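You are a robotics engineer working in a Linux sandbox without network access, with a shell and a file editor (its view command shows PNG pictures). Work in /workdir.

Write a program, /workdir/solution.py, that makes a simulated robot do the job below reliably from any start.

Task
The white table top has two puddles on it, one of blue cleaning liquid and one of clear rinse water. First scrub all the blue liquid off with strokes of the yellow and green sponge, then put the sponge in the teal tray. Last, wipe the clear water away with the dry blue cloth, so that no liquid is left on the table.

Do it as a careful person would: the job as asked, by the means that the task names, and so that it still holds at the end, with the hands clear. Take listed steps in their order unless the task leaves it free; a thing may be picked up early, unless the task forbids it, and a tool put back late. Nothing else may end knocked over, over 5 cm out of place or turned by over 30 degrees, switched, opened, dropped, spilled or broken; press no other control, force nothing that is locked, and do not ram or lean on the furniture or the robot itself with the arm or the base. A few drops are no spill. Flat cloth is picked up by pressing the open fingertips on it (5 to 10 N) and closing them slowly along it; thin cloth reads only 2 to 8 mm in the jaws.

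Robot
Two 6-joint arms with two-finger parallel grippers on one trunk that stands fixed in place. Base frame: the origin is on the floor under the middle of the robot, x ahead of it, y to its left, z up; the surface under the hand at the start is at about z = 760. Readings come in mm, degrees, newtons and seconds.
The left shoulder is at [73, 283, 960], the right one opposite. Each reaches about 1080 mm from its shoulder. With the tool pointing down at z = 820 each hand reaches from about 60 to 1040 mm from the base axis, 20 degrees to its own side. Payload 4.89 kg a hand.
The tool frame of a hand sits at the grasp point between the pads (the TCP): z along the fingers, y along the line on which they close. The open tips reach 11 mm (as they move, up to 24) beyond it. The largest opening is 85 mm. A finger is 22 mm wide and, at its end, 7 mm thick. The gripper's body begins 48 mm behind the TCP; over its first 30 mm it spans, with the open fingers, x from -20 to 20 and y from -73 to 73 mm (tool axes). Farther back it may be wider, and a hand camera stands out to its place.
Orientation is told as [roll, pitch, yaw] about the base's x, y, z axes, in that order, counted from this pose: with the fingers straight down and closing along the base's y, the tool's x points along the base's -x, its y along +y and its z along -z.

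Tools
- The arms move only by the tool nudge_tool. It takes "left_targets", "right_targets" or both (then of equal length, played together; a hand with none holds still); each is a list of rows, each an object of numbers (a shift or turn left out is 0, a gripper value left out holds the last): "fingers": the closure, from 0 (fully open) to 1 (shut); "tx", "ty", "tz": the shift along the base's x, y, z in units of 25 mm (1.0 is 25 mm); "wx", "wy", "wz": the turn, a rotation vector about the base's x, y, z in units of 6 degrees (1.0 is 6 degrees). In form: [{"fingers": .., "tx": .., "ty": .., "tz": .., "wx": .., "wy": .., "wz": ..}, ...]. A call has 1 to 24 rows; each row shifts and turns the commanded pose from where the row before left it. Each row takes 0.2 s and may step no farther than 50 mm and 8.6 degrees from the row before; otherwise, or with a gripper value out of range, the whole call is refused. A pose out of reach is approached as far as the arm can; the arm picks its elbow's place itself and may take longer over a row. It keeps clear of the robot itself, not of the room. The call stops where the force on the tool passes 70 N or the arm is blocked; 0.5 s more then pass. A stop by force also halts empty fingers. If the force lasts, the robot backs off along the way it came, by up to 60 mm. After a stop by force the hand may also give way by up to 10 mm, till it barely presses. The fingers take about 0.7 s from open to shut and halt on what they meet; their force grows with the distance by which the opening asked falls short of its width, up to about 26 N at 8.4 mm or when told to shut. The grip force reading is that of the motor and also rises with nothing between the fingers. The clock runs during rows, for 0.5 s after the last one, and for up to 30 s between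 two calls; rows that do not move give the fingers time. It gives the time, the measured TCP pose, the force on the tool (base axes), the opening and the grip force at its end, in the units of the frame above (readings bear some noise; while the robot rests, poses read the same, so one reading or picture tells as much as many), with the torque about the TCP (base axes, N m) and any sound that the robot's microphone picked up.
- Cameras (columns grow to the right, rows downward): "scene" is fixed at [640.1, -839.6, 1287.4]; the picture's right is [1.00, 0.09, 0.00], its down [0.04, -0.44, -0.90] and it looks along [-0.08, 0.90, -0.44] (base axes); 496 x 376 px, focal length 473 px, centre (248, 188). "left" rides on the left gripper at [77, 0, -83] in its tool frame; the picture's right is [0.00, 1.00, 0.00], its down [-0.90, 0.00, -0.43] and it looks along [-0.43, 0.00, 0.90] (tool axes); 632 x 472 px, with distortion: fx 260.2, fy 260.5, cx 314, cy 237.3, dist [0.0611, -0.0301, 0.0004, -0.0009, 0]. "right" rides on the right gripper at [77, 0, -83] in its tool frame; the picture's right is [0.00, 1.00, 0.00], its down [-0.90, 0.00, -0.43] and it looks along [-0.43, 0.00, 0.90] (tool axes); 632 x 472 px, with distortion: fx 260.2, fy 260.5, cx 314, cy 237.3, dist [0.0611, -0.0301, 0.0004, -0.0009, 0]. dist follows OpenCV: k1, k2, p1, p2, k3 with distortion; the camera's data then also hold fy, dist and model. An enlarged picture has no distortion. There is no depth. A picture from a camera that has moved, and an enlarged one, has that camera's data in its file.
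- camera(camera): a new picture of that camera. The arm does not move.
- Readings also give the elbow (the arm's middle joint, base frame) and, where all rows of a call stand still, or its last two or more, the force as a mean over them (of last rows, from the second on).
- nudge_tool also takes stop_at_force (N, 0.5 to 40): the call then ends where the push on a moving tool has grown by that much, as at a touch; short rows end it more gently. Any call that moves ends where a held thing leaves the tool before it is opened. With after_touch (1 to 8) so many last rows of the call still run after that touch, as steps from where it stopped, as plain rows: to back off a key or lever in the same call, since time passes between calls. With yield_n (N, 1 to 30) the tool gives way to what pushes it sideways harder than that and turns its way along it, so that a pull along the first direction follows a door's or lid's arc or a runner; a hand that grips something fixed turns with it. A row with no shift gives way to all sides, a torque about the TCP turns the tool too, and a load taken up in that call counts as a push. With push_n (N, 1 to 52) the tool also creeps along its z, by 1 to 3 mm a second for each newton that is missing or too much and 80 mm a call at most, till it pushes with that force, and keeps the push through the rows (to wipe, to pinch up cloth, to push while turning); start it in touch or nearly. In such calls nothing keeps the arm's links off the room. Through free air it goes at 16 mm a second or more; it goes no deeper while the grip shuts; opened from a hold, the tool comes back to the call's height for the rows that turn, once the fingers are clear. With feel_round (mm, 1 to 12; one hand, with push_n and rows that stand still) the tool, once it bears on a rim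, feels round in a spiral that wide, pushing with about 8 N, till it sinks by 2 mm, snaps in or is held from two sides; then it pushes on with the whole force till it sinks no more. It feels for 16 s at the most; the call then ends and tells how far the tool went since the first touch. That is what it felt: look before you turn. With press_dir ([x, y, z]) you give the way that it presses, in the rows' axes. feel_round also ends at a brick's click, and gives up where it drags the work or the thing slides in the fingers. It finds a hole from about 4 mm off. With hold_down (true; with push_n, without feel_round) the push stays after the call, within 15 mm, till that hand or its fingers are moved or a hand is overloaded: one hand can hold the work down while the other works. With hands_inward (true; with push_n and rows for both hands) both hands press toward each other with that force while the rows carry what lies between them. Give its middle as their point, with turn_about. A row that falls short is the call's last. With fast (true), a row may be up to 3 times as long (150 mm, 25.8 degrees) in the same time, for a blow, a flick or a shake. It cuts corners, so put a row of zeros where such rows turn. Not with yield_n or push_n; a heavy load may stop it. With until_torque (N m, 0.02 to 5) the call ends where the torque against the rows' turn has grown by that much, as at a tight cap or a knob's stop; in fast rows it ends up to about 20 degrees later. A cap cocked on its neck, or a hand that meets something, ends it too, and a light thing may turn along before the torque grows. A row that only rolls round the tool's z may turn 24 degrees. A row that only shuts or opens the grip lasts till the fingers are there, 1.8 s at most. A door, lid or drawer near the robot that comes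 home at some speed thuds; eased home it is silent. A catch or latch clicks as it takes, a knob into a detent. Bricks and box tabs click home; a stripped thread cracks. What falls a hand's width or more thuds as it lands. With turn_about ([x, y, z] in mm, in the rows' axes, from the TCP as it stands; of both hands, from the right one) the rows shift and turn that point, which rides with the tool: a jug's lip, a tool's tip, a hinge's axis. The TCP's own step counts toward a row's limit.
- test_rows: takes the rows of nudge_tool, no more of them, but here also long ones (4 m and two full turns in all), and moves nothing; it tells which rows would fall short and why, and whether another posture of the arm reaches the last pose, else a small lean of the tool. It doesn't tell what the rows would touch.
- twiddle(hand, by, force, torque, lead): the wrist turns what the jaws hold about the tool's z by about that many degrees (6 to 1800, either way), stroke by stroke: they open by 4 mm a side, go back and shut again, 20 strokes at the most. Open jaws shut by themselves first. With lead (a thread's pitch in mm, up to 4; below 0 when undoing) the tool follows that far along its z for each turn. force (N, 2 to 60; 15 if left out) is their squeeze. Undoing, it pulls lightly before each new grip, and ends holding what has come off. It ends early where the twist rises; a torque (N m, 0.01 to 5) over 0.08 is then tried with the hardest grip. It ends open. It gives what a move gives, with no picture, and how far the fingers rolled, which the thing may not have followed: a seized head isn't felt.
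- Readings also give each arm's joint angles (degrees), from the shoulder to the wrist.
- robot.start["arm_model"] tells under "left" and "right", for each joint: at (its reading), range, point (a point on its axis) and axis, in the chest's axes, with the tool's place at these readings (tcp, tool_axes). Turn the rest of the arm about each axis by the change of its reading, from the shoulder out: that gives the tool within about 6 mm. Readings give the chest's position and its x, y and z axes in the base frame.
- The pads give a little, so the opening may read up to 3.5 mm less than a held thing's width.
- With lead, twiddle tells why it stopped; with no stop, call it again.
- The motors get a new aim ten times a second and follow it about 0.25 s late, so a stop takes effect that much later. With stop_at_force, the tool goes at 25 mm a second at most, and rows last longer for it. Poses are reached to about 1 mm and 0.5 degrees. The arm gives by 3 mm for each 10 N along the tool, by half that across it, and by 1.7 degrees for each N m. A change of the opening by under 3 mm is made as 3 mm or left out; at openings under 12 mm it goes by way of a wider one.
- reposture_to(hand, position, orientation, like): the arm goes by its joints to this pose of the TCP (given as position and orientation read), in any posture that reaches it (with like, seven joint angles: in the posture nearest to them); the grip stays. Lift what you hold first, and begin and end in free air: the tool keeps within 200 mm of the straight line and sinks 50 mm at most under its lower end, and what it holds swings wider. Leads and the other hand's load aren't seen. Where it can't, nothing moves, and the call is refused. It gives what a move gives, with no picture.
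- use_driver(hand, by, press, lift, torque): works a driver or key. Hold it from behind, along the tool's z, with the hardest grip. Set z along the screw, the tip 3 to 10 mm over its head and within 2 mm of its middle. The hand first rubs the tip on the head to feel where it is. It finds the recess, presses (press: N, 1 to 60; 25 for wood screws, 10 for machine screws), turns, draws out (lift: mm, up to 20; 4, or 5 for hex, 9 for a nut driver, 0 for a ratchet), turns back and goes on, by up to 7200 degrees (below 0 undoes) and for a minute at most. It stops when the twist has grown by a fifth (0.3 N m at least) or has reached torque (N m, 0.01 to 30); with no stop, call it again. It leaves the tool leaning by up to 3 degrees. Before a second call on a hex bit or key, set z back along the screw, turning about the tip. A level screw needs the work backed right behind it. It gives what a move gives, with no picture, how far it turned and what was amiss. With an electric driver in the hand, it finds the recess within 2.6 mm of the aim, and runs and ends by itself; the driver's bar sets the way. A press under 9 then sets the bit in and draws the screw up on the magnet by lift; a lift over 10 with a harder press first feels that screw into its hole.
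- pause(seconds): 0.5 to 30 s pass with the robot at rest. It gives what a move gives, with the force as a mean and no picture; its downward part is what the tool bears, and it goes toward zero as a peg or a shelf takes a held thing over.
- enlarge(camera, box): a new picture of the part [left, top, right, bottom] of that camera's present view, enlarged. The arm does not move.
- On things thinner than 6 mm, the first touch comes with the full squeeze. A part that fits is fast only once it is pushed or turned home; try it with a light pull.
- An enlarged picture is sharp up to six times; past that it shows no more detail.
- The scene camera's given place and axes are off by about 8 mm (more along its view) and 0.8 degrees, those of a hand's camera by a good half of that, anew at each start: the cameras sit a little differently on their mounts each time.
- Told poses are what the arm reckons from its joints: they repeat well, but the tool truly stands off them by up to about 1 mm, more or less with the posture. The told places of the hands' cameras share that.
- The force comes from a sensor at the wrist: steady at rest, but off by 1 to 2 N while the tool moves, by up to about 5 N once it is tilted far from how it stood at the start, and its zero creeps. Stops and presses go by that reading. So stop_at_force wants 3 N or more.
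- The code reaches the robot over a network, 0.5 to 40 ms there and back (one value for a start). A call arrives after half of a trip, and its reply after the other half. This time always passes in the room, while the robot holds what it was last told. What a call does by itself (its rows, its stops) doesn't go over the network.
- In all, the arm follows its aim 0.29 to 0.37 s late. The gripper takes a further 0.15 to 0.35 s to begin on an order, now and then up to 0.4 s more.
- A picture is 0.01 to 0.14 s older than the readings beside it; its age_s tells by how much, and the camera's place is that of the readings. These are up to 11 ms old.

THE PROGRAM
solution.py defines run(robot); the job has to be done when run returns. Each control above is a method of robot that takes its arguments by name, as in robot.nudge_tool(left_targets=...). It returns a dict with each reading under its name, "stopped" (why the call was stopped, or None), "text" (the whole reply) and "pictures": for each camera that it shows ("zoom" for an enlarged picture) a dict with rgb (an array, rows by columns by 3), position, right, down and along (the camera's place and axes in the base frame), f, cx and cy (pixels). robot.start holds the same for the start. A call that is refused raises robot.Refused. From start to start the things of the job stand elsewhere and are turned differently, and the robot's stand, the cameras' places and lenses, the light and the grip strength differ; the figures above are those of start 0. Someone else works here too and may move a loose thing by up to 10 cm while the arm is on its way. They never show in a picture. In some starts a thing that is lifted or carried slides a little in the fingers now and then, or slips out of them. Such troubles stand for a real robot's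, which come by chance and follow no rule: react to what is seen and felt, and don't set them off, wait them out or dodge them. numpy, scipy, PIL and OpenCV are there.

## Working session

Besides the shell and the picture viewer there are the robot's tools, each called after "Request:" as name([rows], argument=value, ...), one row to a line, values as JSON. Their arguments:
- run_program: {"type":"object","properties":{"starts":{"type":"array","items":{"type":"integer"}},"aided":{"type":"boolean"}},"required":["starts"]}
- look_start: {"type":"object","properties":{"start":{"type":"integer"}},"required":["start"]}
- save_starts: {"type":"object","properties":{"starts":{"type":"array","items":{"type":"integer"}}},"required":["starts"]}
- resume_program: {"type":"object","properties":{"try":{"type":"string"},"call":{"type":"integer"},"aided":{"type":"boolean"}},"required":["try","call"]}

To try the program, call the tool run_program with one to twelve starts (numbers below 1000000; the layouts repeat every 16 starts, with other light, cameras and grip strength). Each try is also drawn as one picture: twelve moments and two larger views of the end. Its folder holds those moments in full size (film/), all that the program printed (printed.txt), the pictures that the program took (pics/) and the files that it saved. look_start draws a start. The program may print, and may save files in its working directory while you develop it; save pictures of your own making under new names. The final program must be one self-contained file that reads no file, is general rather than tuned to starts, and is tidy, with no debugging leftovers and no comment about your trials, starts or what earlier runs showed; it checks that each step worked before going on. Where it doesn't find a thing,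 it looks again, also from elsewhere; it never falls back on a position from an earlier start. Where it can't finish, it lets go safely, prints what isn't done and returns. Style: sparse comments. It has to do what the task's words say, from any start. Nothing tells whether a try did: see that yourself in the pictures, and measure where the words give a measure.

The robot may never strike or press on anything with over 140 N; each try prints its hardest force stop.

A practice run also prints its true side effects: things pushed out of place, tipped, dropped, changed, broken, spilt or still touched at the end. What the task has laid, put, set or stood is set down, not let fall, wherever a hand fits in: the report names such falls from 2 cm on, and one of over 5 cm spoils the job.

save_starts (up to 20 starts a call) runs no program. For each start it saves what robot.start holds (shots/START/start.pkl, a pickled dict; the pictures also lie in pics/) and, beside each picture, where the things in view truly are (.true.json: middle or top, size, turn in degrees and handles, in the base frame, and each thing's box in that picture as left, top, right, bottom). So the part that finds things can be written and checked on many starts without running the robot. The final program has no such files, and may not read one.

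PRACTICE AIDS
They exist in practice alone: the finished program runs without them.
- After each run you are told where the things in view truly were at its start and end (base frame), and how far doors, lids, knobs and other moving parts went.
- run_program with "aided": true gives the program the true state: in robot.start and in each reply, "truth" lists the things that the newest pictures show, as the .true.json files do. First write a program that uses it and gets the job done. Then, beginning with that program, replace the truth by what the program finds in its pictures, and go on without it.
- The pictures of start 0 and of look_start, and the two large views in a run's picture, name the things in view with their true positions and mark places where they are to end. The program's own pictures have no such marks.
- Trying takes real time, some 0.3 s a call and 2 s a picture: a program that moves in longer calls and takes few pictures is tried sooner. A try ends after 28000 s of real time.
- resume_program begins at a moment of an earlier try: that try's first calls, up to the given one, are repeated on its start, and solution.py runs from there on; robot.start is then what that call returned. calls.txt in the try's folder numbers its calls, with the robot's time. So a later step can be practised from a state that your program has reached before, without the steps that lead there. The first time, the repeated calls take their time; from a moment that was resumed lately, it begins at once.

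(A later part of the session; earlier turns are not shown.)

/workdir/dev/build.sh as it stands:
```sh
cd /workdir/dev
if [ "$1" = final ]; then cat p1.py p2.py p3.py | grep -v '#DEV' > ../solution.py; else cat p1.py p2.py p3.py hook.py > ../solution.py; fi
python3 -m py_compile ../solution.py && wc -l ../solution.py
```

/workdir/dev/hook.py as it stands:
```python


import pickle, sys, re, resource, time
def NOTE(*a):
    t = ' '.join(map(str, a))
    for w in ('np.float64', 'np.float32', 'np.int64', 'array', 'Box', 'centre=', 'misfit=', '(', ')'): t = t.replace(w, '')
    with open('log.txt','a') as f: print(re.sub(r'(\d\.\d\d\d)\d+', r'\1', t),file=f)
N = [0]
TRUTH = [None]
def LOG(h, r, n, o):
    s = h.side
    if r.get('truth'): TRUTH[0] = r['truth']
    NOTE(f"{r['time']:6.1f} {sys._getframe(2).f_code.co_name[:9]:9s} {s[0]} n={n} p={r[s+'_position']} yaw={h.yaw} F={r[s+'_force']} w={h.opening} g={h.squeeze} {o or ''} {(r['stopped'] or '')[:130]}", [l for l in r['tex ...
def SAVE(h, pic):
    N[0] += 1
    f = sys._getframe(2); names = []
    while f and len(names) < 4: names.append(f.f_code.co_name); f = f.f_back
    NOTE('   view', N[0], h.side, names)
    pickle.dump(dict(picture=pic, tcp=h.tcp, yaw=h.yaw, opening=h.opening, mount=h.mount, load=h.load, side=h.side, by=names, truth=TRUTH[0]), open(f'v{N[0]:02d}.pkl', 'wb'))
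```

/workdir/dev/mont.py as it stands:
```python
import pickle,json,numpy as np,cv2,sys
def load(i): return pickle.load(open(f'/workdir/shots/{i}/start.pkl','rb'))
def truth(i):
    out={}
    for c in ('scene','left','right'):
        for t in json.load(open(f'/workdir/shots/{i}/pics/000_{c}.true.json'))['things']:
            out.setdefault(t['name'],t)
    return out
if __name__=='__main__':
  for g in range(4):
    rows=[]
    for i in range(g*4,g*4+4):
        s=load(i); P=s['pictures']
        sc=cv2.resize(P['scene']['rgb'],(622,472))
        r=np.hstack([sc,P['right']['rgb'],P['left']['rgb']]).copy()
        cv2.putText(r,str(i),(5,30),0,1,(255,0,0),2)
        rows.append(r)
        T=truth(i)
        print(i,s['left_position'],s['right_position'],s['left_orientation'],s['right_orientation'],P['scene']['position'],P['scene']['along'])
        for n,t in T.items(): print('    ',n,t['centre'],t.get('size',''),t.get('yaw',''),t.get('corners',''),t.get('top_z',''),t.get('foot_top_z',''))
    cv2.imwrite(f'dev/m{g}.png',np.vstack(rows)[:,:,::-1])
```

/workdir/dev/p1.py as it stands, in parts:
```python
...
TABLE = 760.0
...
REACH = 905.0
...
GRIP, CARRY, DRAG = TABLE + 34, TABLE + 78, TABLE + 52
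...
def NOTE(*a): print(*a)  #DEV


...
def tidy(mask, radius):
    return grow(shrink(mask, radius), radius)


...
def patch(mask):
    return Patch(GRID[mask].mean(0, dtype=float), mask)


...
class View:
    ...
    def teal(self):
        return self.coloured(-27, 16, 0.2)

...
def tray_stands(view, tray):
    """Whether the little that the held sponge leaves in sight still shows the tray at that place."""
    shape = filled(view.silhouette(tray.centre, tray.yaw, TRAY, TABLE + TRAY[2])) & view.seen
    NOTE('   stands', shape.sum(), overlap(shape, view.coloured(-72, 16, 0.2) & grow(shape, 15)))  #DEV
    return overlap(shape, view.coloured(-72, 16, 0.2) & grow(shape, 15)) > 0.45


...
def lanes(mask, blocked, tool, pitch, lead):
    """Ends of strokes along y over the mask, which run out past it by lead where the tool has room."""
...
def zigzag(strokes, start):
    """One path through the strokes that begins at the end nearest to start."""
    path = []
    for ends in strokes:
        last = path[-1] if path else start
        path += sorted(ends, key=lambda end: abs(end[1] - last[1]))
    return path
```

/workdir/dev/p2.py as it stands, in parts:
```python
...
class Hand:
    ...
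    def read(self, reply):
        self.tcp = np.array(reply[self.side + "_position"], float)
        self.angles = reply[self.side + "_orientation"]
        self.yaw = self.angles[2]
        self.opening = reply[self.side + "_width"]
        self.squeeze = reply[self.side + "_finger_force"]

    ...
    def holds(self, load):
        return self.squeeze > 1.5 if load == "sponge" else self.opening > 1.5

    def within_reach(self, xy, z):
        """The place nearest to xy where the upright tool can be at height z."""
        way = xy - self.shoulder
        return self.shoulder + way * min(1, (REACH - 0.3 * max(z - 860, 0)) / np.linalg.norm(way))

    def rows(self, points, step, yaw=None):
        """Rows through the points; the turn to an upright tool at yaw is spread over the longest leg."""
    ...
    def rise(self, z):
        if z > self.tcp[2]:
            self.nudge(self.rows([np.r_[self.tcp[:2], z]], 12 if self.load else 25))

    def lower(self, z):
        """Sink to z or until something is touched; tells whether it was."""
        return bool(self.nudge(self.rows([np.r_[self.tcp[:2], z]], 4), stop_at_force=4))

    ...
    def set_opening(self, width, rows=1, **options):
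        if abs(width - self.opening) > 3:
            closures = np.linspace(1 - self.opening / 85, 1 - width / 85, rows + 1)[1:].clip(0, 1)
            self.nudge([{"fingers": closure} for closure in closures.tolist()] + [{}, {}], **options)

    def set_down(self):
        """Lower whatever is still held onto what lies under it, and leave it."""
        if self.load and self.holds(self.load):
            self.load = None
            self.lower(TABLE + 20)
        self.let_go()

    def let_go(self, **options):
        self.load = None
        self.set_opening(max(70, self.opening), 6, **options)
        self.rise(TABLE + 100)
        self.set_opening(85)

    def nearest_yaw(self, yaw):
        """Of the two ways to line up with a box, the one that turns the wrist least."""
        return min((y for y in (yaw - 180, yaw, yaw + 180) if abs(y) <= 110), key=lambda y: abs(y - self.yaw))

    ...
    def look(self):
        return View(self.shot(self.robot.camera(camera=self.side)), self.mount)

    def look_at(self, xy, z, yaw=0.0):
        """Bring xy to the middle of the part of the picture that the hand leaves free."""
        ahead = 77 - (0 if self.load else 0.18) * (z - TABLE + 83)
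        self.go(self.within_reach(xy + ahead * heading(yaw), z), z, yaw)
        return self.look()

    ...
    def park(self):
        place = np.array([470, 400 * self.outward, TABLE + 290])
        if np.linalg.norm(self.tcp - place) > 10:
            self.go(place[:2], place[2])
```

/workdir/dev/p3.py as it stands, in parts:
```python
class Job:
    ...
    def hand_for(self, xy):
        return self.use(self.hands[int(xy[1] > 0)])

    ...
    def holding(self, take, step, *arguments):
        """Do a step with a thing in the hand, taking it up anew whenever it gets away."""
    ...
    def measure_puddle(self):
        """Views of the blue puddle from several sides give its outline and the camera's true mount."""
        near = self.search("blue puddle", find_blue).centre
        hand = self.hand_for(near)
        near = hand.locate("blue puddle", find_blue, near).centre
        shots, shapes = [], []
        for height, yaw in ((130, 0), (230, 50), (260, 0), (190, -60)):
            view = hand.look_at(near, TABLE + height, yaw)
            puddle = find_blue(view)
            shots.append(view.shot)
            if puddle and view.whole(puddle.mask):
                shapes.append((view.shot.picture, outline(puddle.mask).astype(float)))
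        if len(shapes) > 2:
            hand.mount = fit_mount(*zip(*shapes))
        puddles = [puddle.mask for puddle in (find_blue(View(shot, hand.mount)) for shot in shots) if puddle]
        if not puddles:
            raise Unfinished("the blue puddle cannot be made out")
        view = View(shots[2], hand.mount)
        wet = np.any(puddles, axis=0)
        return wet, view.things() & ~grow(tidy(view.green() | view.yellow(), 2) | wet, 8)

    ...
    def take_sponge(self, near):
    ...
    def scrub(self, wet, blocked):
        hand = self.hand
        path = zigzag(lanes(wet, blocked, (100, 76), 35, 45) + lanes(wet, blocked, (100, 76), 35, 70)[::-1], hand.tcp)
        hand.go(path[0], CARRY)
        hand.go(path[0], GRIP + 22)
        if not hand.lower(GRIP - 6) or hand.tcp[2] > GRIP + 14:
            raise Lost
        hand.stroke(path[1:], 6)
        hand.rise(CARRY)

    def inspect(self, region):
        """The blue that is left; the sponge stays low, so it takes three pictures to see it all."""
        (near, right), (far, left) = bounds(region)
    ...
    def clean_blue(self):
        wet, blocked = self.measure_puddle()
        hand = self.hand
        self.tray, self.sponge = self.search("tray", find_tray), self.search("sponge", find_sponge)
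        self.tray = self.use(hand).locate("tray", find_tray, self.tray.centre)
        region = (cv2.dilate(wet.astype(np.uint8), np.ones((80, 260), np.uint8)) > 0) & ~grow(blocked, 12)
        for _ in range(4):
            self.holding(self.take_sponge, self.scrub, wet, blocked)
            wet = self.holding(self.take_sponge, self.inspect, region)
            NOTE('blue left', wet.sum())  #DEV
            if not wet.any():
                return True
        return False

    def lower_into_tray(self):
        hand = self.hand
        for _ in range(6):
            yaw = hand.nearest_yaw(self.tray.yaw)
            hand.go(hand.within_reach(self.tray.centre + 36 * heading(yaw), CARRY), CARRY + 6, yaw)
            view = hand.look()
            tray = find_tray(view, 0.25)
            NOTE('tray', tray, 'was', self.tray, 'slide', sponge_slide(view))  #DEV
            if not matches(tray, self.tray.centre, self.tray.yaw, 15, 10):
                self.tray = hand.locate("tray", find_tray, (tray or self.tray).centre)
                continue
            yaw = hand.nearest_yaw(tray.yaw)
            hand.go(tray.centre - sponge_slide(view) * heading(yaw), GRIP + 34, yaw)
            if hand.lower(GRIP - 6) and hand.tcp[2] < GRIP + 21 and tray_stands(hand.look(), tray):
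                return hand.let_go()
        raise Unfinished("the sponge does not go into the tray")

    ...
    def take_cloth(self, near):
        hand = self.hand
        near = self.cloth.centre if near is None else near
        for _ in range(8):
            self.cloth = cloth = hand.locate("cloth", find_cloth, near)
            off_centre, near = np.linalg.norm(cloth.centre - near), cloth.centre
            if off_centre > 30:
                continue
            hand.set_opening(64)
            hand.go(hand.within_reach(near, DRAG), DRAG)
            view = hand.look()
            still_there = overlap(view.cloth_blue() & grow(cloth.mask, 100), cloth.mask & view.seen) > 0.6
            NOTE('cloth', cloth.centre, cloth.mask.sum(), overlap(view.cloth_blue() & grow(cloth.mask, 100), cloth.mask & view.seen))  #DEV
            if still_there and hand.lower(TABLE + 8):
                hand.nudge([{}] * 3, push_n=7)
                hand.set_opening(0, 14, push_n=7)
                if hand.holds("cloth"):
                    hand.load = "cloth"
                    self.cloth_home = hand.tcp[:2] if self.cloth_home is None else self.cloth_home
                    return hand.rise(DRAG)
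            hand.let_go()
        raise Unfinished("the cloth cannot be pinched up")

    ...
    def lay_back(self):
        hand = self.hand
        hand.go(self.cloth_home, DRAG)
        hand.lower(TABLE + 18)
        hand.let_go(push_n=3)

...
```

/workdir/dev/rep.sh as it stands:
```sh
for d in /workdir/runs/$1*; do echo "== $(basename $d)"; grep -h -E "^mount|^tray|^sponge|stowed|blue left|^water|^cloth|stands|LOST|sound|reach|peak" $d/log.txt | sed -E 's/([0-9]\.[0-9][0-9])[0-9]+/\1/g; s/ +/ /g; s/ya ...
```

View /workdir/dev/t.png

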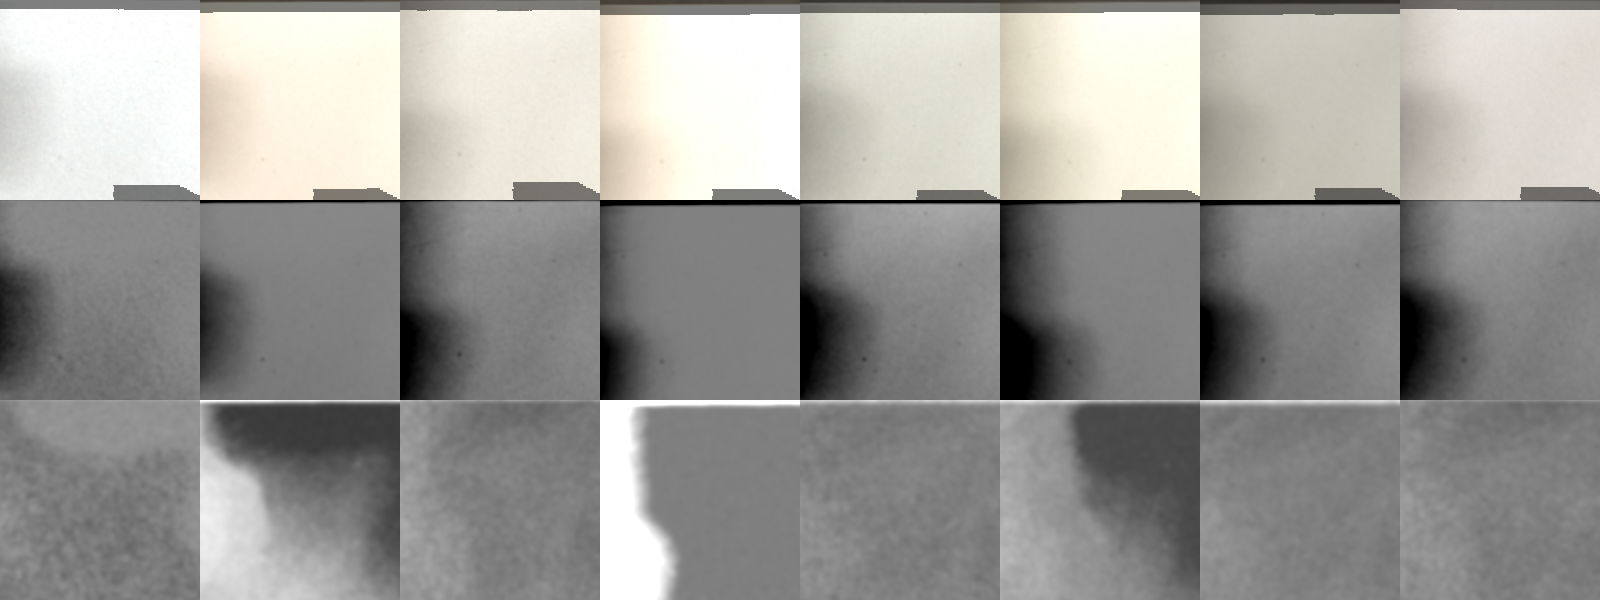

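```bash
cd /workdir/dev; python3 - <<'E'
from mont import *
for i in range(16):
    T=truth(i); s=load(i)
    print(i,[(n[:7],np.round(T[n]['centre'][:2]).astype(int).tolist()) for n in ('sponge','printed tray','microfibre cloth') if n in T], s['right_position'], load(i+16)['right_position'])
E
grep -c LOST ../runs/01[12]*/log.txt | tr '\n' ' '; grep -h -E "^sponge|^tray" ../runs/011*/log.txt | sed -E 's/([0-9]\.[0-9])[0-9]+/\1/g' | cut -c1-110
```

```text
0 [('sponge', [654, -189]), ('printed', [708, 159]), ('microfi', [898, 325])] [539.3, -152.9, 1102.4] [545.0, -130.4, 1022.3]
1 [('sponge', [760, -301]), ('printed', [602, 44]), ('microfi', [898, 375])] [539.4, -153.8, 1029.3] [533.3, -171.4, 1108.4]
2 [('sponge', [570, -232]), ('printed', [691, -4]), ('microfi', [848, 325])] [577.1, -184.5, 1094.3] [603.3, -197.9, 1088.1]
3 [('sponge', [635, -179]), ('printed', [691, 173]), ('microfi', [848, 375])] [692.2, -242.7, 1011.5] [662.9, -239.3, 1072.1]
4 [('sponge', [551, -186]), ('printed', [537, 61]), ('microfi', [798, 375])] [546.3, -121.3, 1085.4] [527.7, -188.9, 1022.6]
5 [('sponge', [703, -270]), ('printed', [677, -7]), ('microfi', [898, 275])] [529.4, -184.9, 1076.6] [594.6, -312.0, 1034.9]
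6 [('sponge', [639, -107]), ('printed', [499, -24]), ('microfi', [798, 325])] [543.1, -137.9, 1095.7] [571.9, -168.3, 1040.3]
7 [('sponge', [630, -232]), ('printed', [646, 7]), ('microfi', [848, 325])] [628.6, -237.9, 1004.7] [686.7, -260.6, 1049.8]
8 [('sponge', [691, -230]), ('printed', [705, -93]), ('microfi', [848, 275])] [655.8, -234.4, 1049.1] [637.6, -369.0, 1075.8]
9 [('sponge', [599, -91]), ('printed', [557, 54]), ('microfi', [848, 325])] [574.4, -197.6, 1044.9] [588.3, -214.6, 1019.5]
10 [('sponge', [720, -137]), ('printed', [614, 7]), ('microfi', [848, 325])] [615.4, -207.2, 1088.4] [595.7, -198.1, 1011.2]
11 [('sponge', [566, -201]), ('printed', [608, -18]), ('microfi', [798, 275])] [593.8, -205.9, 1054.3] [658.1, -268.8, 1062.1]
12 [('sponge', [593, -239]), ('printed', [691, 50]), ('microfi', [848, 275])] [531.1, -178.4, 1097.6] [553.2, -284.6, 1010.9]
13 [('sponge', [623, -185]), ('printed', [671, 43]), ('microfi', [848, 325])] [664.9, -224.8, 1024.6] [673.5, -269.2, 1042.3]
14 [('sponge', [580, -256]), ('printed', [638, -63]), ('microfi', [848, 275])] [576.0, -267.0, 1035.3] [547.1, -286.7, 1040.9]
15 [('sponge', [530, -215]), ('printed', [558, 79]), ('microfi', [798, 325])] [540.4, -149.3, 1015.0] [526.9, -190.1, 1110.1]
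../runs/011_start0/log.txt:0 ../runs/011_start1/log.txt:0 ../runs/011_start10/log.txt:0 ../runs/011_start11/log.txt:0 ../runs/011_start12/log.txt:0 ../runs/011_start13/log.txt:0 ../runs/011_start3/log.txt:0 ../runs/011_start5/log.txt:0 ../runs/011_start6/log.txt:0 ../runs/011_start7/log.txt:0 ../runs/011_start8/log.txt:0 ../runs/011_start9/log.txt:0 ../runs/012_start113/log.txt:0 ../runs/012_start131/log.txt:0 ../runs/012_start149/log.txt:0 ../runs/012_start168/log.txt:0 ../runs/012_start185/log.txt:0 ../runs/012_start204/log.txt:0 ../runs/012_start221/log.txt:0 ../runs/012_start239/log.txt:0 tray [709.1, 157.9], yaw=-83.7, 0.2 was [709.1, 157.6], yaw=-83.8, 0.4 slide -2.0
tray [614.4,   6.7], yaw=39.2, 0.2 was [614.8,   6.5 ], yaw=39.4, 0.3 slide -2.0
tray [608.5, -17.8], yaw=-81.3, 0.2 was [608.5 , -18.2], yaw=-81.3, 0.3 slide -3.0
tray [498.3, -24.2], yaw=8.4, 0.2 was [498.8, -23.9], yaw=8.3, 0.4 slide -1.0
tray [648.8,   5.0], yaw=55.7, 0.3 was [647.9,   4.8], yaw=56.1, 0.2 slide -2.0
```

```bash
cd /workdir/dev; cp p1.py p1_v2.py; cp p2.py p2_v2.py; cp p3.py p3_v2.py; python3 - <<'E'
s=open('p3.py').read()
def rep(a,b):
    global s
    assert s.count(a)==1,a
    s=s.replace(a,b)
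rep('''        hand = self.hand
        path = zigzag(lanes(wet, blocked, (100, 76), 35, 45) + lanes(wet, blocked, (100, 76), 35, 70)[::-1], hand.tcp)
''','''        hand = self.hand
        blocked = blocked | tidy(hand.look_at(patch(wet).centre, CARRY + 4).teal(), 4)
        there, back = (lanes(wet, blocked, (100, 76), 35, lead) for lead in (45, 70))
        path = zigzag(there + back[::-1], hand.tcp)
''')
rep('''    def lower_into_tray(self):
        hand = self.hand
        for _ in range(6):
            yaw''','''    def pass_sponge(self):
        """Lay the sponge down short of a tray that is out of reach, and take it with the other hand."""
        way = self.tray.centre - self.hand.shoulder
        spot = self.tray.centre - 160 * way / np.linalg.norm(way)
        self.hand.go(spot, CARRY, self.hand.yaw)
        self.hand.set_down()
        self.hand_for(self.tray.centre)
        self.take_sponge(spot)

    def lower_into_tray(self):
        misses = 0
        for _ in range(8):
            if np.linalg.norm(self.tray.centre - self.hand.shoulder) > REACH:
                self.pass_sponge()
            hand = self.hand
            yaw''')
rep('''            if hand.lower(GRIP - 6) and hand.tcp[2] < GRIP + 21 and tray_stands(hand.look(), tray):
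                return hand.let_go()
''','''            hand.lower(GRIP - 6)
            if tray_stands(hand.look(), tray):
                # A sponge that hangs askew always touches early, and settles only when let go.
                if hand.tcp[2] < GRIP + 21 or misses:
                    return hand.let_go()
                misses += 1
''')
rep('''        hand = self.hand
        for _ in range(4):
            self.holding(self.take_sponge, self.lower_into_tray)
            near = hand.tcp[:2]
''','''        for _ in range(4):
            self.holding(self.take_sponge, self.lower_into_tray)
            hand, near = self.hand, self.hand.tcp[:2]
''')
rep("self.cloth_home = hand.tcp[:2] if self.cloth_home is None else self.cloth_home","self.cloth_home = near if self.cloth_home is None else self.cloth_home")
rep("hand.go(self.cloth_home, DRAG)","hand.go(hand.within_reach(self.cloth_home, DRAG), DRAG)")
open('p3.py','w').write(s)
E
cat > fault.py <<'E'


# ---- fault injection (practice only)
SCENARIO = SCEN_TABLE
_plain_run, _plain_nudge, _plain_go = run, Hand.nudge, Hand.go
PLAN = []
JOB = [None]
def stack():
    f = sys._getframe(1); names = []
    while f: names.append(f.f_code.co_name); f = f.f_back
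    return names
def raw(h, rows, **o):
    load, h.load = h.load, None
    r = _plain_nudge(h, rows, **o); h.load = load
    return r
def nudge(h, rows, **o):
    names = stack()
    for p in PLAN:
        if p['kind'] == 'drop' and h.load and p['inside'] in names and p.get('via', 'go') in names and len(rows) >= p.get('least', 6):
            p['skip'] = p.get('skip', 0) - 1
            if p['skip'] >= 0: continue
            PLAN.remove(p); NOTE('FAULT', p)
            k = max(1, int(len(rows) * p['at']))
            raw(h, rows[:k], **o)
            if p.get('lift'): raw(h, [{'tz': p['lift'] / 25}, {}])
            raw(h, [{'fingers': 0.0 if h.load == 'sponge' else 0.4}, {}, {}])
            raw(h, [{'tz': 0.6}, {}])
            raw(h, [{'fingers': 1 - 46 / 85 if h.load == 'sponge' else 1.0}, {}, {}])
            if not h.holds(h.load): raise Lost
            NOTE('FAULT did not drop'); return 'x'
    return _plain_nudge(h, rows, **o)
Hand.nudge = nudge
def shove(h, xy, by, z, turn=0.0):
    """Drag a thing with the shut fingers of hand h."""
    back, yaw = h.tcp.copy(), h.yaw
    _plain_go(h, xy, TABLE + 125); h.set_opening(0); _plain_go(h, xy, z + 25)
    h.lower(z); raw(h, h.rows([h.tcp + np.r_[by, 0]], 8, turn) + [{}])
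    h.rise(TABLE + 125); h.set_opening(85); _plain_go(h, back[:2], back[2], yaw)
def shift(h, box, by, turn):
    """Really move the sponge with hand h."""
    back, yaw = h.tcp.copy(), h.yaw
    y = h.nearest_yaw(box.yaw)
    _plain_go(h, box.centre, GRIP + 40, y); h.lower(GRIP); h.set_opening(46); h.rise(GRIP + 8)
    _plain_go(h, box.centre + by, GRIP + 10, y + turn); h.lower(GRIP); h.let_go(); _plain_go(h, back[:2], back[2], yaw)
def go(h, xy, z, yaw=0.0):
    names, job = stack(), JOB[0]
    for p in PLAN:
        if p['kind'] != 'drop' and names[1] == p['inside']:
            p['skip'] = p.get('skip', 0) - 1
            if p['skip'] >= 0: continue
            PLAN.remove(p); NOTE('FAULT', p); by = np.array(p['by'], float)
            if p['kind'] == 'tray':
                other = job.hands[1]; back = h.tcp.copy(); y0 = h.yaw
                far = np.linalg.norm(h.tcp[:2] - job.tray.centre) > 330
                if not far: _plain_go(h, np.array([620, -330]), max(CARRY, h.tcp[2]), y0)
                u = by / np.linalg.norm(by)
                shove(other, job.tray.centre + 15 * u, by + 25 * u, TABLE + 33); other.park()
                if not far: _plain_go(h, back[:2], back[2], y0)
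            if p['kind'] == 'sponge': shift(h, job.sponge, by, p.get('turn', 0))
            if p['kind'] == 'cloth':
                back = h.tcp.copy(); w = h.opening
                _plain_go(h, job.cloth.centre, DRAG); h.lower(TABLE + 8); h.nudge([{}] * 3, push_n=7); h.set_opening(0, 14, push_n=7)
                h.rise(DRAG - 12); _plain_go(h, job.cloth.centre + by, DRAG - 12); h.lower(TABLE + 18); h.let_go(push_n=3)
                _plain_go(h, back[:2], back[2]); h.set_opening(w)
            break
    return _plain_go(h, xy, z, yaw)
Hand.go = go
_plain_init = Job.__init__
def init(job, robot):
    _plain_init(job, robot); JOB[0] = job
Job.__init__ = init
def run(robot):
    key = min(SCENARIO, key=lambda k: np.linalg.norm(np.array(k) - robot.start['right_position']))
    PLAN.extend(SCENARIO[key]); NOTE('plan', PLAN)
    _plain_run(robot)
    NOTE('unplayed', PLAN)
E
cat > mkfault.py <<'E'
import sys
from mont import load
def build(plans):
    table={tuple(load(i)['right_position']):p for i,p in plans.items()}
    src=''.join(open(f).read() for f in ('p1.py','p2.py','p3.py','hook.py','fault.py')).replace('SCEN_TABLE',repr(table))
    compile(src,'s','exec'); open('../solution.py','w').write(src); print(list(plans))
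def drop(inside,at,**k): return dict(kind='drop',inside=inside,at=at,**k)
def move(kind,inside,by,**k): return dict(kind=kind,inside=inside,by=by,**k)
E
python3 - <<'E'
from mkfault import *
build({
 16:[move('tray','lower_into_tray',[30,75]), drop('wipe',.6)],
 17:[drop('scrub',.7), drop('lay_back',.5)],
 18:[move('sponge','take_sponge',[60,60],turn=30), drop('lower_into_tray',.85), move('cloth','take_cloth',[-50,-60])],
 20:[drop('inspect',.7), move('tray','lower_into_tray',[70,-50],skip=1), drop('wipe',.5,via='stroke',skip=2)],
})
E
sed -i 's/|LOST|/|LOST|FAULT|unplayed|/' rep.sh
```

```text
[16, 17, 18, 20]
```

Request:
run_program(starts=[16,17,18,20], aided=true)

```text
start 16: the program ran to its end; ended at 287 s after 150 calls; force stops 0; side effects: print tray was pushed out of place; picture: runs/013_start16/film.png
truly, at the start (base frame, mm): sponge middle [654.0, -189.0, 776.0]; printed tray middle [708.0, 159.0, 771.0], turned 96.0 degrees; microfibre cloth middle [898.0, 325.0, 763.0], its own corners [[811.0, 419.0, 763.0], [805.0, 243.0, 763.0], [980.0, 236.0, 764.0], [987.0, 410.0, 763.0]], 100% lying open; flat-nose pliers middle [718.0, 568.0, 766.0], turned -90.0 degrees; flat-nose pliers handle middle [685.0, 597.0, 766.0], turned to -0.0 degrees (shut 0.0, open 28.0); printed cable clip middle [800.0, 566.0, 767.0], turned -10.0 degrees; long-nose pliers middle [648.0, 681.0, 766.0], turned -90.0 degrees; printed cable clip middle [803.0, 594.0, 767.0], turned 10.0 degrees; long-nose pliers handle middle [593.0, 684.0, 766.0], turned to -0.0 degrees (shut 0.0, open 28.0); filament spool middle [735.0, 761.0, 951.0], turned -90.0 degrees; outer right roller middle [796.0, 709.0, 860.0], turned to 0.0 degrees (shut 0.0,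 open 360.0); small filament spool middle [939.0, 549.0, 783.0], turned -50.0 degrees
truly, at the end (base frame, mm): sponge middle [734.0, 211.0, 778.0]; printed tray middle [732.0, 215.0, 771.0], turned 96.0 degrees; microfibre cloth middle [895.0, 317.0, 771.0], its own corners [[817.0, 361.0, 763.0], [901.0, 227.0, 763.0], [984.0, 303.0, 764.0], [950.0, 386.0, 763.0]], 58% lying open; flat-nose pliers middle [718.0, 568.0, 766.0], turned -90.0 degrees; flat-nose pliers handle middle [685.0, 597.0, 766.0], turned to -0.0 degrees (shut 0.0, open 28.0); long-nose pliers handle middle [593.0, 684.0, 766.0], turned to -0.0 degrees (shut 0.0, open 28.0); long-nose pliers middle [648.0, 681.0, 766.0], turned -90.0 degrees
truly, parts that move: flat-nose pliers handle turns from 0 (shut) to 28 (open) degrees: -0 at the start, -0 to -0 on the way, -0 at the end; long-nose pliers handle turns from 0 (shut) to 28 (open) degrees: -0 at the start, -0 to -0 on the way, -0 at the end; outer right roller turns from 0 (shut) to 360 (open) degrees: 0 at the start, 0 to 0 on the way, 0 at the end; spool scale tare button slides from 0 (shut) to 2 (open) mm: -0 at the start, -0 to -0 on the way, -0 at the end
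Done.

start 17: the program ran to its end; ended at 252 s after 134 calls; force stops 0; side effects: none; picture: runs/013_start17/film.png
truly, at the start (base frame, mm): sponge middle [760.0, -301.0, 776.0]; printed tray middle [602.0, 44.0, 771.0], turned 165.0 degrees; microfibre cloth middle [898.0, 375.0, 763.0], its own corners [[811.0, 469.0, 763.0], [805.0, 293.0, 763.0], [980.0, 286.0, 764.0], [987.0, 460.0, 763.0]], 100% lying open; flat-nose pliers middle [718.0, 618.0, 766.0], turned -90.0 degrees; flat-nose pliers handle middle [685.0, 647.0, 766.0], turned to -0.0 degrees (shut 0.0, open 28.0); printed cable clip middle [800.0, 616.0, 767.0], turned -10.0 degrees; filament spool middle [735.0, 811.0, 951.0], turned -90.0 degrees; printed cable clip middle [803.0, 644.0, 767.0], turned 10.0 degrees
truly, at the end (base frame, mm): sponge middle [606.0, 42.0, 778.0]; printed tray middle [602.0, 44.0, 771.0], turned 165.0 degrees; microfibre cloth middle [891.0, 372.0, 771.0], its own corners [[798.0, 385.0, 763.0], [809.0, 315.0, 763.0], [981.0, 316.0, 764.0], [912.0, 460.0, 763.0]], 63% lying open; flat-nose pliers middle [718.0, 618.0, 766.0], turned -90.0 degrees; flat-nose pliers handle middle [685.0, 647.0, 766.0], turned to -0.0 degrees (shut 0.0, open 28.0)
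truly, parts that move: flat-nose pliers handle turns from 0 (shut) to 28 (open) degrees: -0 at the start, -0 to -0 on the way, -0 at the end; spool scale tare button slides from 0 (shut) to 2 (open) mm: -0 at the start, -0 to -0 on the way, -0 at the end; long-nose pliers handle turns from 0 (shut) to 28 (open) degrees: -0 at the start, -0 to -0 on the way, -0 at the end; end nippers handle turns from 0 (shut) to 28 (open) degrees: -0 at the start, -0 to -0 on the way, -0 at the end
Done.

start 18: the program ran to its end; ended at 178 s after 91 calls; force stops 0; side effects: none; picture: runs/013_start18/film.png
truly, at the start (base frame, mm): sponge middle [570.0, -232.0, 776.0]; printed tray middle [691.0, -4.0, 771.0], turned 94.0 degrees; microfibre cloth middle [848.0, 325.0, 763.0], its own corners [[761.0, 419.0, 763.0], [755.0, 243.0, 763.0], [930.0, 236.0, 764.0], [937.0, 410.0, 763.0]], 100% lying open; spool scale tare button middle [799.0, -375.0, 779.0], slid to -0.0 (shut 0.0, open 2.0); sanding block middle [835.0, 102.0, 775.0], turned 0.0 degrees; flat-nose pliers middle [668.0, 568.0, 766.0], turned -90.0 degrees; printed cable clip middle [750.0, 566.0, 767.0], turned -10.0 degrees; spool scale middle [885.0, -320.0, 769.0], turned -90.0 degrees; flat-nose pliers handle middle [635.0, 597.0, 766.0], turned to -0.0 degrees (shut 0.0, open 28.0)
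truly, at the end (base frame, mm): sponge middle [701.0, -87.0, 791.0]; printed tray middle [691.0, -4.0, 771.0], turned 94.0 degrees; microfibre cloth middle [848.0, 325.0, 763.0], its own corners [[761.0, 419.0, 763.0], [755.0, 243.0, 763.0], [930.0, 236.0, 764.0], [937.0, 410.0, 763.0]], 100% lying open; flat-nose pliers middle [668.0, 568.0, 766.0], turned -90.0 degrees; flat-nose pliers handle middle [635.0, 597.0, 766.0], turned to -0.0 degrees (shut 0.0, open 28.0); long-nose pliers middle [598.0, 681.0, 766.0], turned -90.0 degrees; long-nose pliers handle middle [543.0, 684.0, 766.0], turned to -0.0 degrees (shut 0.0, open 28.0); spool scale tare button middle [799.0, -375.0, 779.0], slid to -0.0 (shut 0.0, open 2.0); filament spool middle [685.0, 761.0, 951.0], turned -90.0 degrees; printed cable clip middle [750.0, 566.0, 767.0], turned -10.0 degrees; printed cable clip middle [753.0, 594.0, 767.0], turned 10.0 degrees
truly, parts that move: spool scale tare button slides from 0 (shut) to 2 (open) mm: -0 at the start, -0 to -0 on the way, -0 at the end; flat-nose pliers handle turns from 0 (shut) to 28 (open) degrees: -0 at the start, -0 to -0 on the way, -0 at the end; long-nose pliers handle turns from 0 (shut) to 28 (open) degrees: -0 at the start, -0 to -0 on the way, -0 at the end; bed adhesive spray trigger turns from 0 (shut) to 20 (open) degrees: -0 at the start, -0 to -0 on the way, -0 at the end
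Stopped: the sponge cannot be gripped
Not done: put the sponge in the tray; wipe away the water

start 20: the program ran to its end; ended at 300 s after 159 calls; force stops 0; side effects: print tray was pushed out of place; picture: runs/013_start20/film.png
truly, at the start (base frame, mm): sponge middle [551.0, -186.0, 776.0]; printed tray middle [537.0, 61.0, 771.0], turned 169.0 degrees; microfibre cloth middle [798.0, 375.0, 763.0], its own corners [[711.0, 469.0, 763.0], [705.0, 293.0, 763.0], [880.0, 286.0, 764.0], [887.0, 460.0, 763.0]], 100% lying open; flat-nose pliers middle [618.0, 618.0, 766.0], turned -90.0 degrees; printed cable clip middle [700.0, 616.0, 767.0], turned -10.0 degrees; small filament spool middle [839.0, 599.0, 783.0], turned -50.0 degrees; printed cable clip middle [703.0, 644.0, 767.0], turned 10.0 degrees; flat-nose pliers handle middle [585.0, 647.0, 766.0], turned to -0.0 degrees (shut 0.0, open 28.0); spool scale tare button middle [749.0, -325.0, 779.0], slid to -0.0 (shut 0.0, open 2.0); dryer cord middle [934.0, 552.0, 773.0]; sanding block middle [785.0, 152.0, 775.0], turned 0.0 degrees; long-nose pliers middle [548.0, 731.0, 766.0], turned -90.0 degrees; spool scale middle [835.0, -270.0, 769.0], turned -90.0 degrees; printed shelf bracket middle [1022.0, 479.0, 797.0], turned -90.0 degrees; long-nose pliers handle middle [493.0, 734.0, 766.0], turned to -0.0 degrees (shut 0.0, open 28.0); dryer plug middle [1055.0, 365.0, 812.0], turned -90.0 degrees
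truly, at the end (base frame, mm): sponge middle [601.0, 25.0, 778.0]; printed tray middle [597.0, 23.0, 771.0], turned 175.0 degrees; microfibre cloth middle [789.0, 381.0, 770.0], its own corners [[683.0, 413.0, 763.0], [714.0, 305.0, 763.0], [883.0, 340.0, 763.0], [853.0, 456.0, 763.0]], 70% lying open; flat-nose pliers middle [618.0, 618.0, 766.0], turned -90.0 degrees; flat-nose pliers handle middle [585.0, 647.0, 766.0], turned to -0.0 degrees (shut 0.0, open 28.0); spool scale tare button middle [749.0, -325.0, 779.0], slid to -0.0 (shut 0.0, open 2.0); printed cable clip middle [700.0, 616.0, 767.0], turned -10.0 degrees; long-nose pliers middle [548.0, 731.0, 766.0], turned -90.0 degrees; long-nose pliers handle middle [493.0, 734.0, 766.0], turned to -0.0 degrees (shut 0.0, open 28.0); printed cable clip middle [703.0, 644.0, 767.0], turned 10.0 degrees; test cube middle [750.0, -610.0, 772.0], turned 78.0 degrees
truly, parts that move: flat-nose pliers handle turns from 0 (shut) to 28 (open) degrees: -0 at the start, -0 to -0 on the way, -0 at the end; spool scale tare button slides from 0 (shut) to 2 (open) mm: -0 at the start, -0 to -0 on the way, -0 at the end; long-nose pliers handle turns from 0 (shut) to 28 (open) degrees: -0 at the start, -0 to -0 on the way, -0 at the end; plate cleaner trigger turns from 0 (shut) to 20 (open) degrees: -0 at the start, -0 to -0 on the way, -0 at the end
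Done.
```

```bash
cd /workdir/dev; sh rep.sh 013 110; awk '/lower_into_tray.*at/{f++} f>1' ../runs/013_start18/log.txt | cut -c1-150 | head -50
```

```text
== 013_start16
mount 4 [-0.45 0.2 -0.25 1.23 0.36 0.07] 0.30|sponge [ 654.14 , -189.45], -27.69, 0.51 [ 652.47, -189.13], -27.77, 0.51|blue left 0|FAULT {'kind': 'tray', 'inside': 'lower_into_tray', 'by': [30, 75], 'skip': -1}|tray [729.23, 223.44], -88.47, 0.27 was [708.64, 158.38], -84.25, 0.30 slide -1.0|sponge [621.48, 111.00 ], -44.72, 0.52 [619.30, 109.63], -44.91, 0.46|tray [729.31 , 219.60], -87.56, 0.31 was [730.28, 223.43], -88.20, 0.38 slide -1.0| stands 616 0.56|stowed [736.16, 221.79], -87.53, 0.84 [734.59, 224.03], -87.77, 0.36|water True [0.08, 0.06, 4333, [657.11, 346.63], 0.95]|water True [0.08, 0.06, 4264, [657.54, 345.99 ], 0.96]|cloth [906.45 324.27] 32247 0.96|FAULT {'kind': 'drop', 'inside': 'wipe', 'at': 0.6, 'skip': -1}|LOST|cloth [804.89 321.80] 16442 0.82|cloth back [-5.94 -9.71]|water left 0|peak MB 224 cpu 20.44|unplayed []|
== 013_start17
mount 4 [ 0.11 0.01 -0.61 0.75 -0.7 -0.02] 0.29|sponge [ 758.48, -301.68], -87.13, 0.51 [ 759.29, -299.50], -87.19, 0.51|FAULT {'kind': 'drop', 'inside': 'scrub', 'at': 0.7, 'skip': -1}|LOST|sponge [ 739.03, -301.91], -22.61, 0.59 [ 737.41, -301.06], -22.69, 0.48|blue left 0|tray [600.81 , 42.93], -14.71, 0.31 was [600.49, 43.16], -14.69, 0.40 slide -1.0| stands 1875 0.75|stowed [604.69, 41.60], -14.89, 0.57 [600.54 , 43.10], -14.78, 0.37|water True [0.07, 0.06, 4360, [643.52 , 402.26], 0.99]|water True [0.07, 0.06, 4307, [641.01, 403.59 ], 1.0]|cloth [893.29 373.89] 35862 0.89|FAULT {'kind': 'drop', 'inside': 'lay_back', 'at': 0.5, 'skip': -1}|LOST|cloth [772.47 381.81] 22683 0.85|cloth back [ 2.51 -6.49]|water left 0|peak MB 224 cpu 18.94|unplayed []|
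== 013_start18
mount 4 [-1.42 0.43 0.18 0.36 1.18 0.26] 0.33|FAULT {'kind': 'sponge', 'inside': 'take_sponge', 'by': [60, 60], 'turn': 30, 'skip': -1}|sponge [ 569.94 , -231.62], -57.47, 0.53 [ 627.99, -171.55], -28.35, 0.44|sponge [ 628.82 , -171.74], -27.78, 0.71 [ 628.23, -170.66], -27.93, 0.51|blue left 0|FAULT {'kind': 'drop', 'inside': 'lower_into_tray', 'at': 0.85, 'skip': -1}|LOST|sponge [703.42, -87.80], -76.23, 1.50 None|sponge [703.09, -87.47], -75.26, 1.43 None|sponge [702.95 , -87.58], -75.23, 1.39 None|sponge [702.83, -87.36], -75.49, 1.40 None|sponge [702.81, -87.47], -75.20, 1.43 None|sponge [703.05, -87.43], -75.66, 1.41 None|peak MB 224 cpu 14.41|unplayed [{'kind': 'cloth', 'inside': 'take_cloth', 'by': [-50, -60]}]|
== 013_start20
mount 4 [-0.6 -1.22 -0.89 0.56 -0.12 0.07] 0.27|sponge [ 551.16, -185.29], -21.14, 0.46 [ 549.82, -184.83], -21.00, 0.47|FAULT {'kind': 'drop', 'inside': 'inspect', 'at': 0.7, 'skip': -1}|LOST|sponge [ 574.37, -265.84], -0.03, 0.61 [ 573.42, -265.92], -0.14, 0.42|blue left 0|tray [538.20, 61.60], -10.46, 0.31 was [537.39, 61.45], -10.52, 0.43 slide -1.0|FAULT {'kind': 'tray', 'inside': 'lower_into_tray', 'by': [70, -50], 'skip': -1}| stands 2622 0.0|tray None was [537.39, 61.45], -10.52, 0.43 slide 0.0|tray [599.08 , 23.57], -5.68, 0.30 was [599.16, 23.84], -5.53, 0.29 slide 0.0| stands 1645 0.77|stowed [601.27, 25.29 ], -5.56, 0.62 [597.74, 23.10], -5.51, 0.40|water True [0.08, 0.06, 4367, [548.40, 405.13], 1.0]|water True [0.08, 0.06, 4403, [547.04, 406.62], 1.0]|cloth [798.79 377.13] 34376 0.93|FAULT {'kind': 'drop', 'inside': 'wipe', 'at': 0.5, 'via': 'stroke', 'skip': -1}|LOST|cloth [550.13 389.53] 23127 0.87|cloth back [-9.22 4.29]|water left 0|peak MB 224 cpu 19.10|unplayed []|
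FAULT {'kind': 'drop', 'inside': 'lower_into_tray', 'at': 0.85, 'skip': -1}
 115.9 raw       r n=14 p=[698.3, -80.7, 844.1] yaw=-74.8 F=[0.1, -0.3, -0.2] w=47.3 g=4.7   
 117.7 raw       r n=3 p=[698.2, -80.6, 844.1] yaw=-74.8 F=[0.1, -0.3, 0.3] w=85.3 g=0.1   
 118.8 raw       r n=2 p=[698.1, -80.6, 859.5] yaw=-74.8 F=[-0.1, -0.2, 0.2] w=85.3 g=0.1   
 120.7 raw       r n=3 p=[698.1, -80.6, 859.4] yaw=-74.8 F=[0.0, -0.2, 0.2] w=46.1 g=0.1   
LOST
 123.4 nudge     r n=8 p=[698.1, -80.6, 859.4] yaw=-74.8 F=[-0.1, 0.0, 0.2] w=70.5 g=0.1   
 124.2 nudge     r n=1 p=[698.1, -80.6, 859.4] yaw=-74.8 F=[0.0, -0.1, 0.1] w=70.5 g=0.0   
 125.9 nudge     r n=3 p=[698.1, -80.6, 859.4] yaw=-74.8 F=[0.0, 0.0, 0.3] w=85.3 g=0.1   
 129.2 nudge     r n=13 p=[728.8, -80.8, 930.6] yaw=-0.2 F=[-0.5, -0.1, 0.2] w=85.3 g=0.1   
   view 18 right ['look', 'look_at', 'tour', 'locate']
 133.1 nudge     r n=14 p=[704.5, -87.8, 835.0] yaw=-76.1 F=[-0.4, -0.4, 0.9] w=85.3 g=0.1   
   view 19 right ['look', 'take_sponge', 'holding', 'stow_sponge']
sponge [703.421, -87.808], yaw=-76.232, 1.501 None
 137.2 nudge     r n=14 p=[734.0, -88.0, 930.0] yaw=-0.2 F=[0.1, 0.0, 0.0] w=85.3 g=0.0   
   view 20 right ['look', 'look_at', 'tour', 'locate']
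 141.1 nudge     r n=14 p=[703.4, -87.0, 835.0] yaw=-75.2 F=[-0.1, -0.1, 0.8] w=85.3 g=0.0   
   view 21 right ['look', 'take_sponge', 'holding', 'stow_sponge']
sponge [703.093, -87.478], yaw=-75.265, 1.439 None
 145.2 nudge     r n=14 p=[734.0, -87.0, 930.2] yaw=0.0 F=[0.0, -0.2, 0.1] w=85.3 g=0.0   
   view 22 right ['look', 'look_at', 'tour', 'locate']
 149.1 nudge     r n=14 p=[703.4, -87.7, 834.7] yaw=-75.0 F=[0.0, -0.4, 0.3] w=85.3 g=0.0   
   view 23 right ['look', 'take_sponge', 'holding', 'stow_sponge']
sponge [702.959 , -87.581], yaw=-75.235, 1.390 None
 153.2 nudge     r n=14 p=[734.4, -88.0, 929.8] yaw=-0.1 F=[-0.4, -0.5, 0.7] w=85.3 g=0.1   
   view 24 right ['look', 'look_at', 'tour', 'locate']
 157.1 nudge     r n=14 p=[702.2, -86.9, 835.5] yaw=-75.6 F=[0.1, -0.2, 0.9] w=85.3 g=0.0   
   view 25 right ['look', 'take_sponge', 'holding', 'stow_sponge']
sponge [702.838, -87.361], yaw=-75.495, 1.407 None
 161.2 nudge     r n=14 p=[733.8, -87.0, 930.1] yaw=0.0 F=[-0.3, 0.1, 0.3] w=85.3 g=0.1   
   view 26 right ['look', 'look_at', 'tour', 'locate']
 165.1 nudge     r n=14 p=[702.9, -87.0, 834.5] yaw=-74.9 F=[0.1, 0.0, 0.5] w=85.3 g=0.0   
   view 27 right ['look', 'take_sponge', 'holding', 'stow_sponge']
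sponge [702.816, -87.476], yaw=-75.202, 1.438 None
 169.2 nudge     r n=14 p=[733.8, -86.7, 930.6] yaw=-0.2 F=[-0.3, -0.5, 0.1] w=85.3 g=0.1   
   view 28 right ['look', 'look_at', 'tour', 'locate']
 173.1 nudge     r n=14 p=[703.4, -88.4, 834.1] yaw=-75.7 F=[0.0, -0.2, 0.7] w=85.3 g=0.1   
   view 29 right ['look', 'take_sponge', 'holding', 'stow_sponge']
sponge [703.054, -87.435], yaw=-75.667, 1.413 None
 177.7 nudge     r n=17 p=[469.8, -399.0, 1050.3] yaw=0.0 F=[0.4, -0.2, 0.4] w=85.3 g=0.1   
peak MB 224 cpu 14.413
unplayed [{'kind': 'cloth', 'inside': 'take_cloth', 'by': [-50, -60]}]
```

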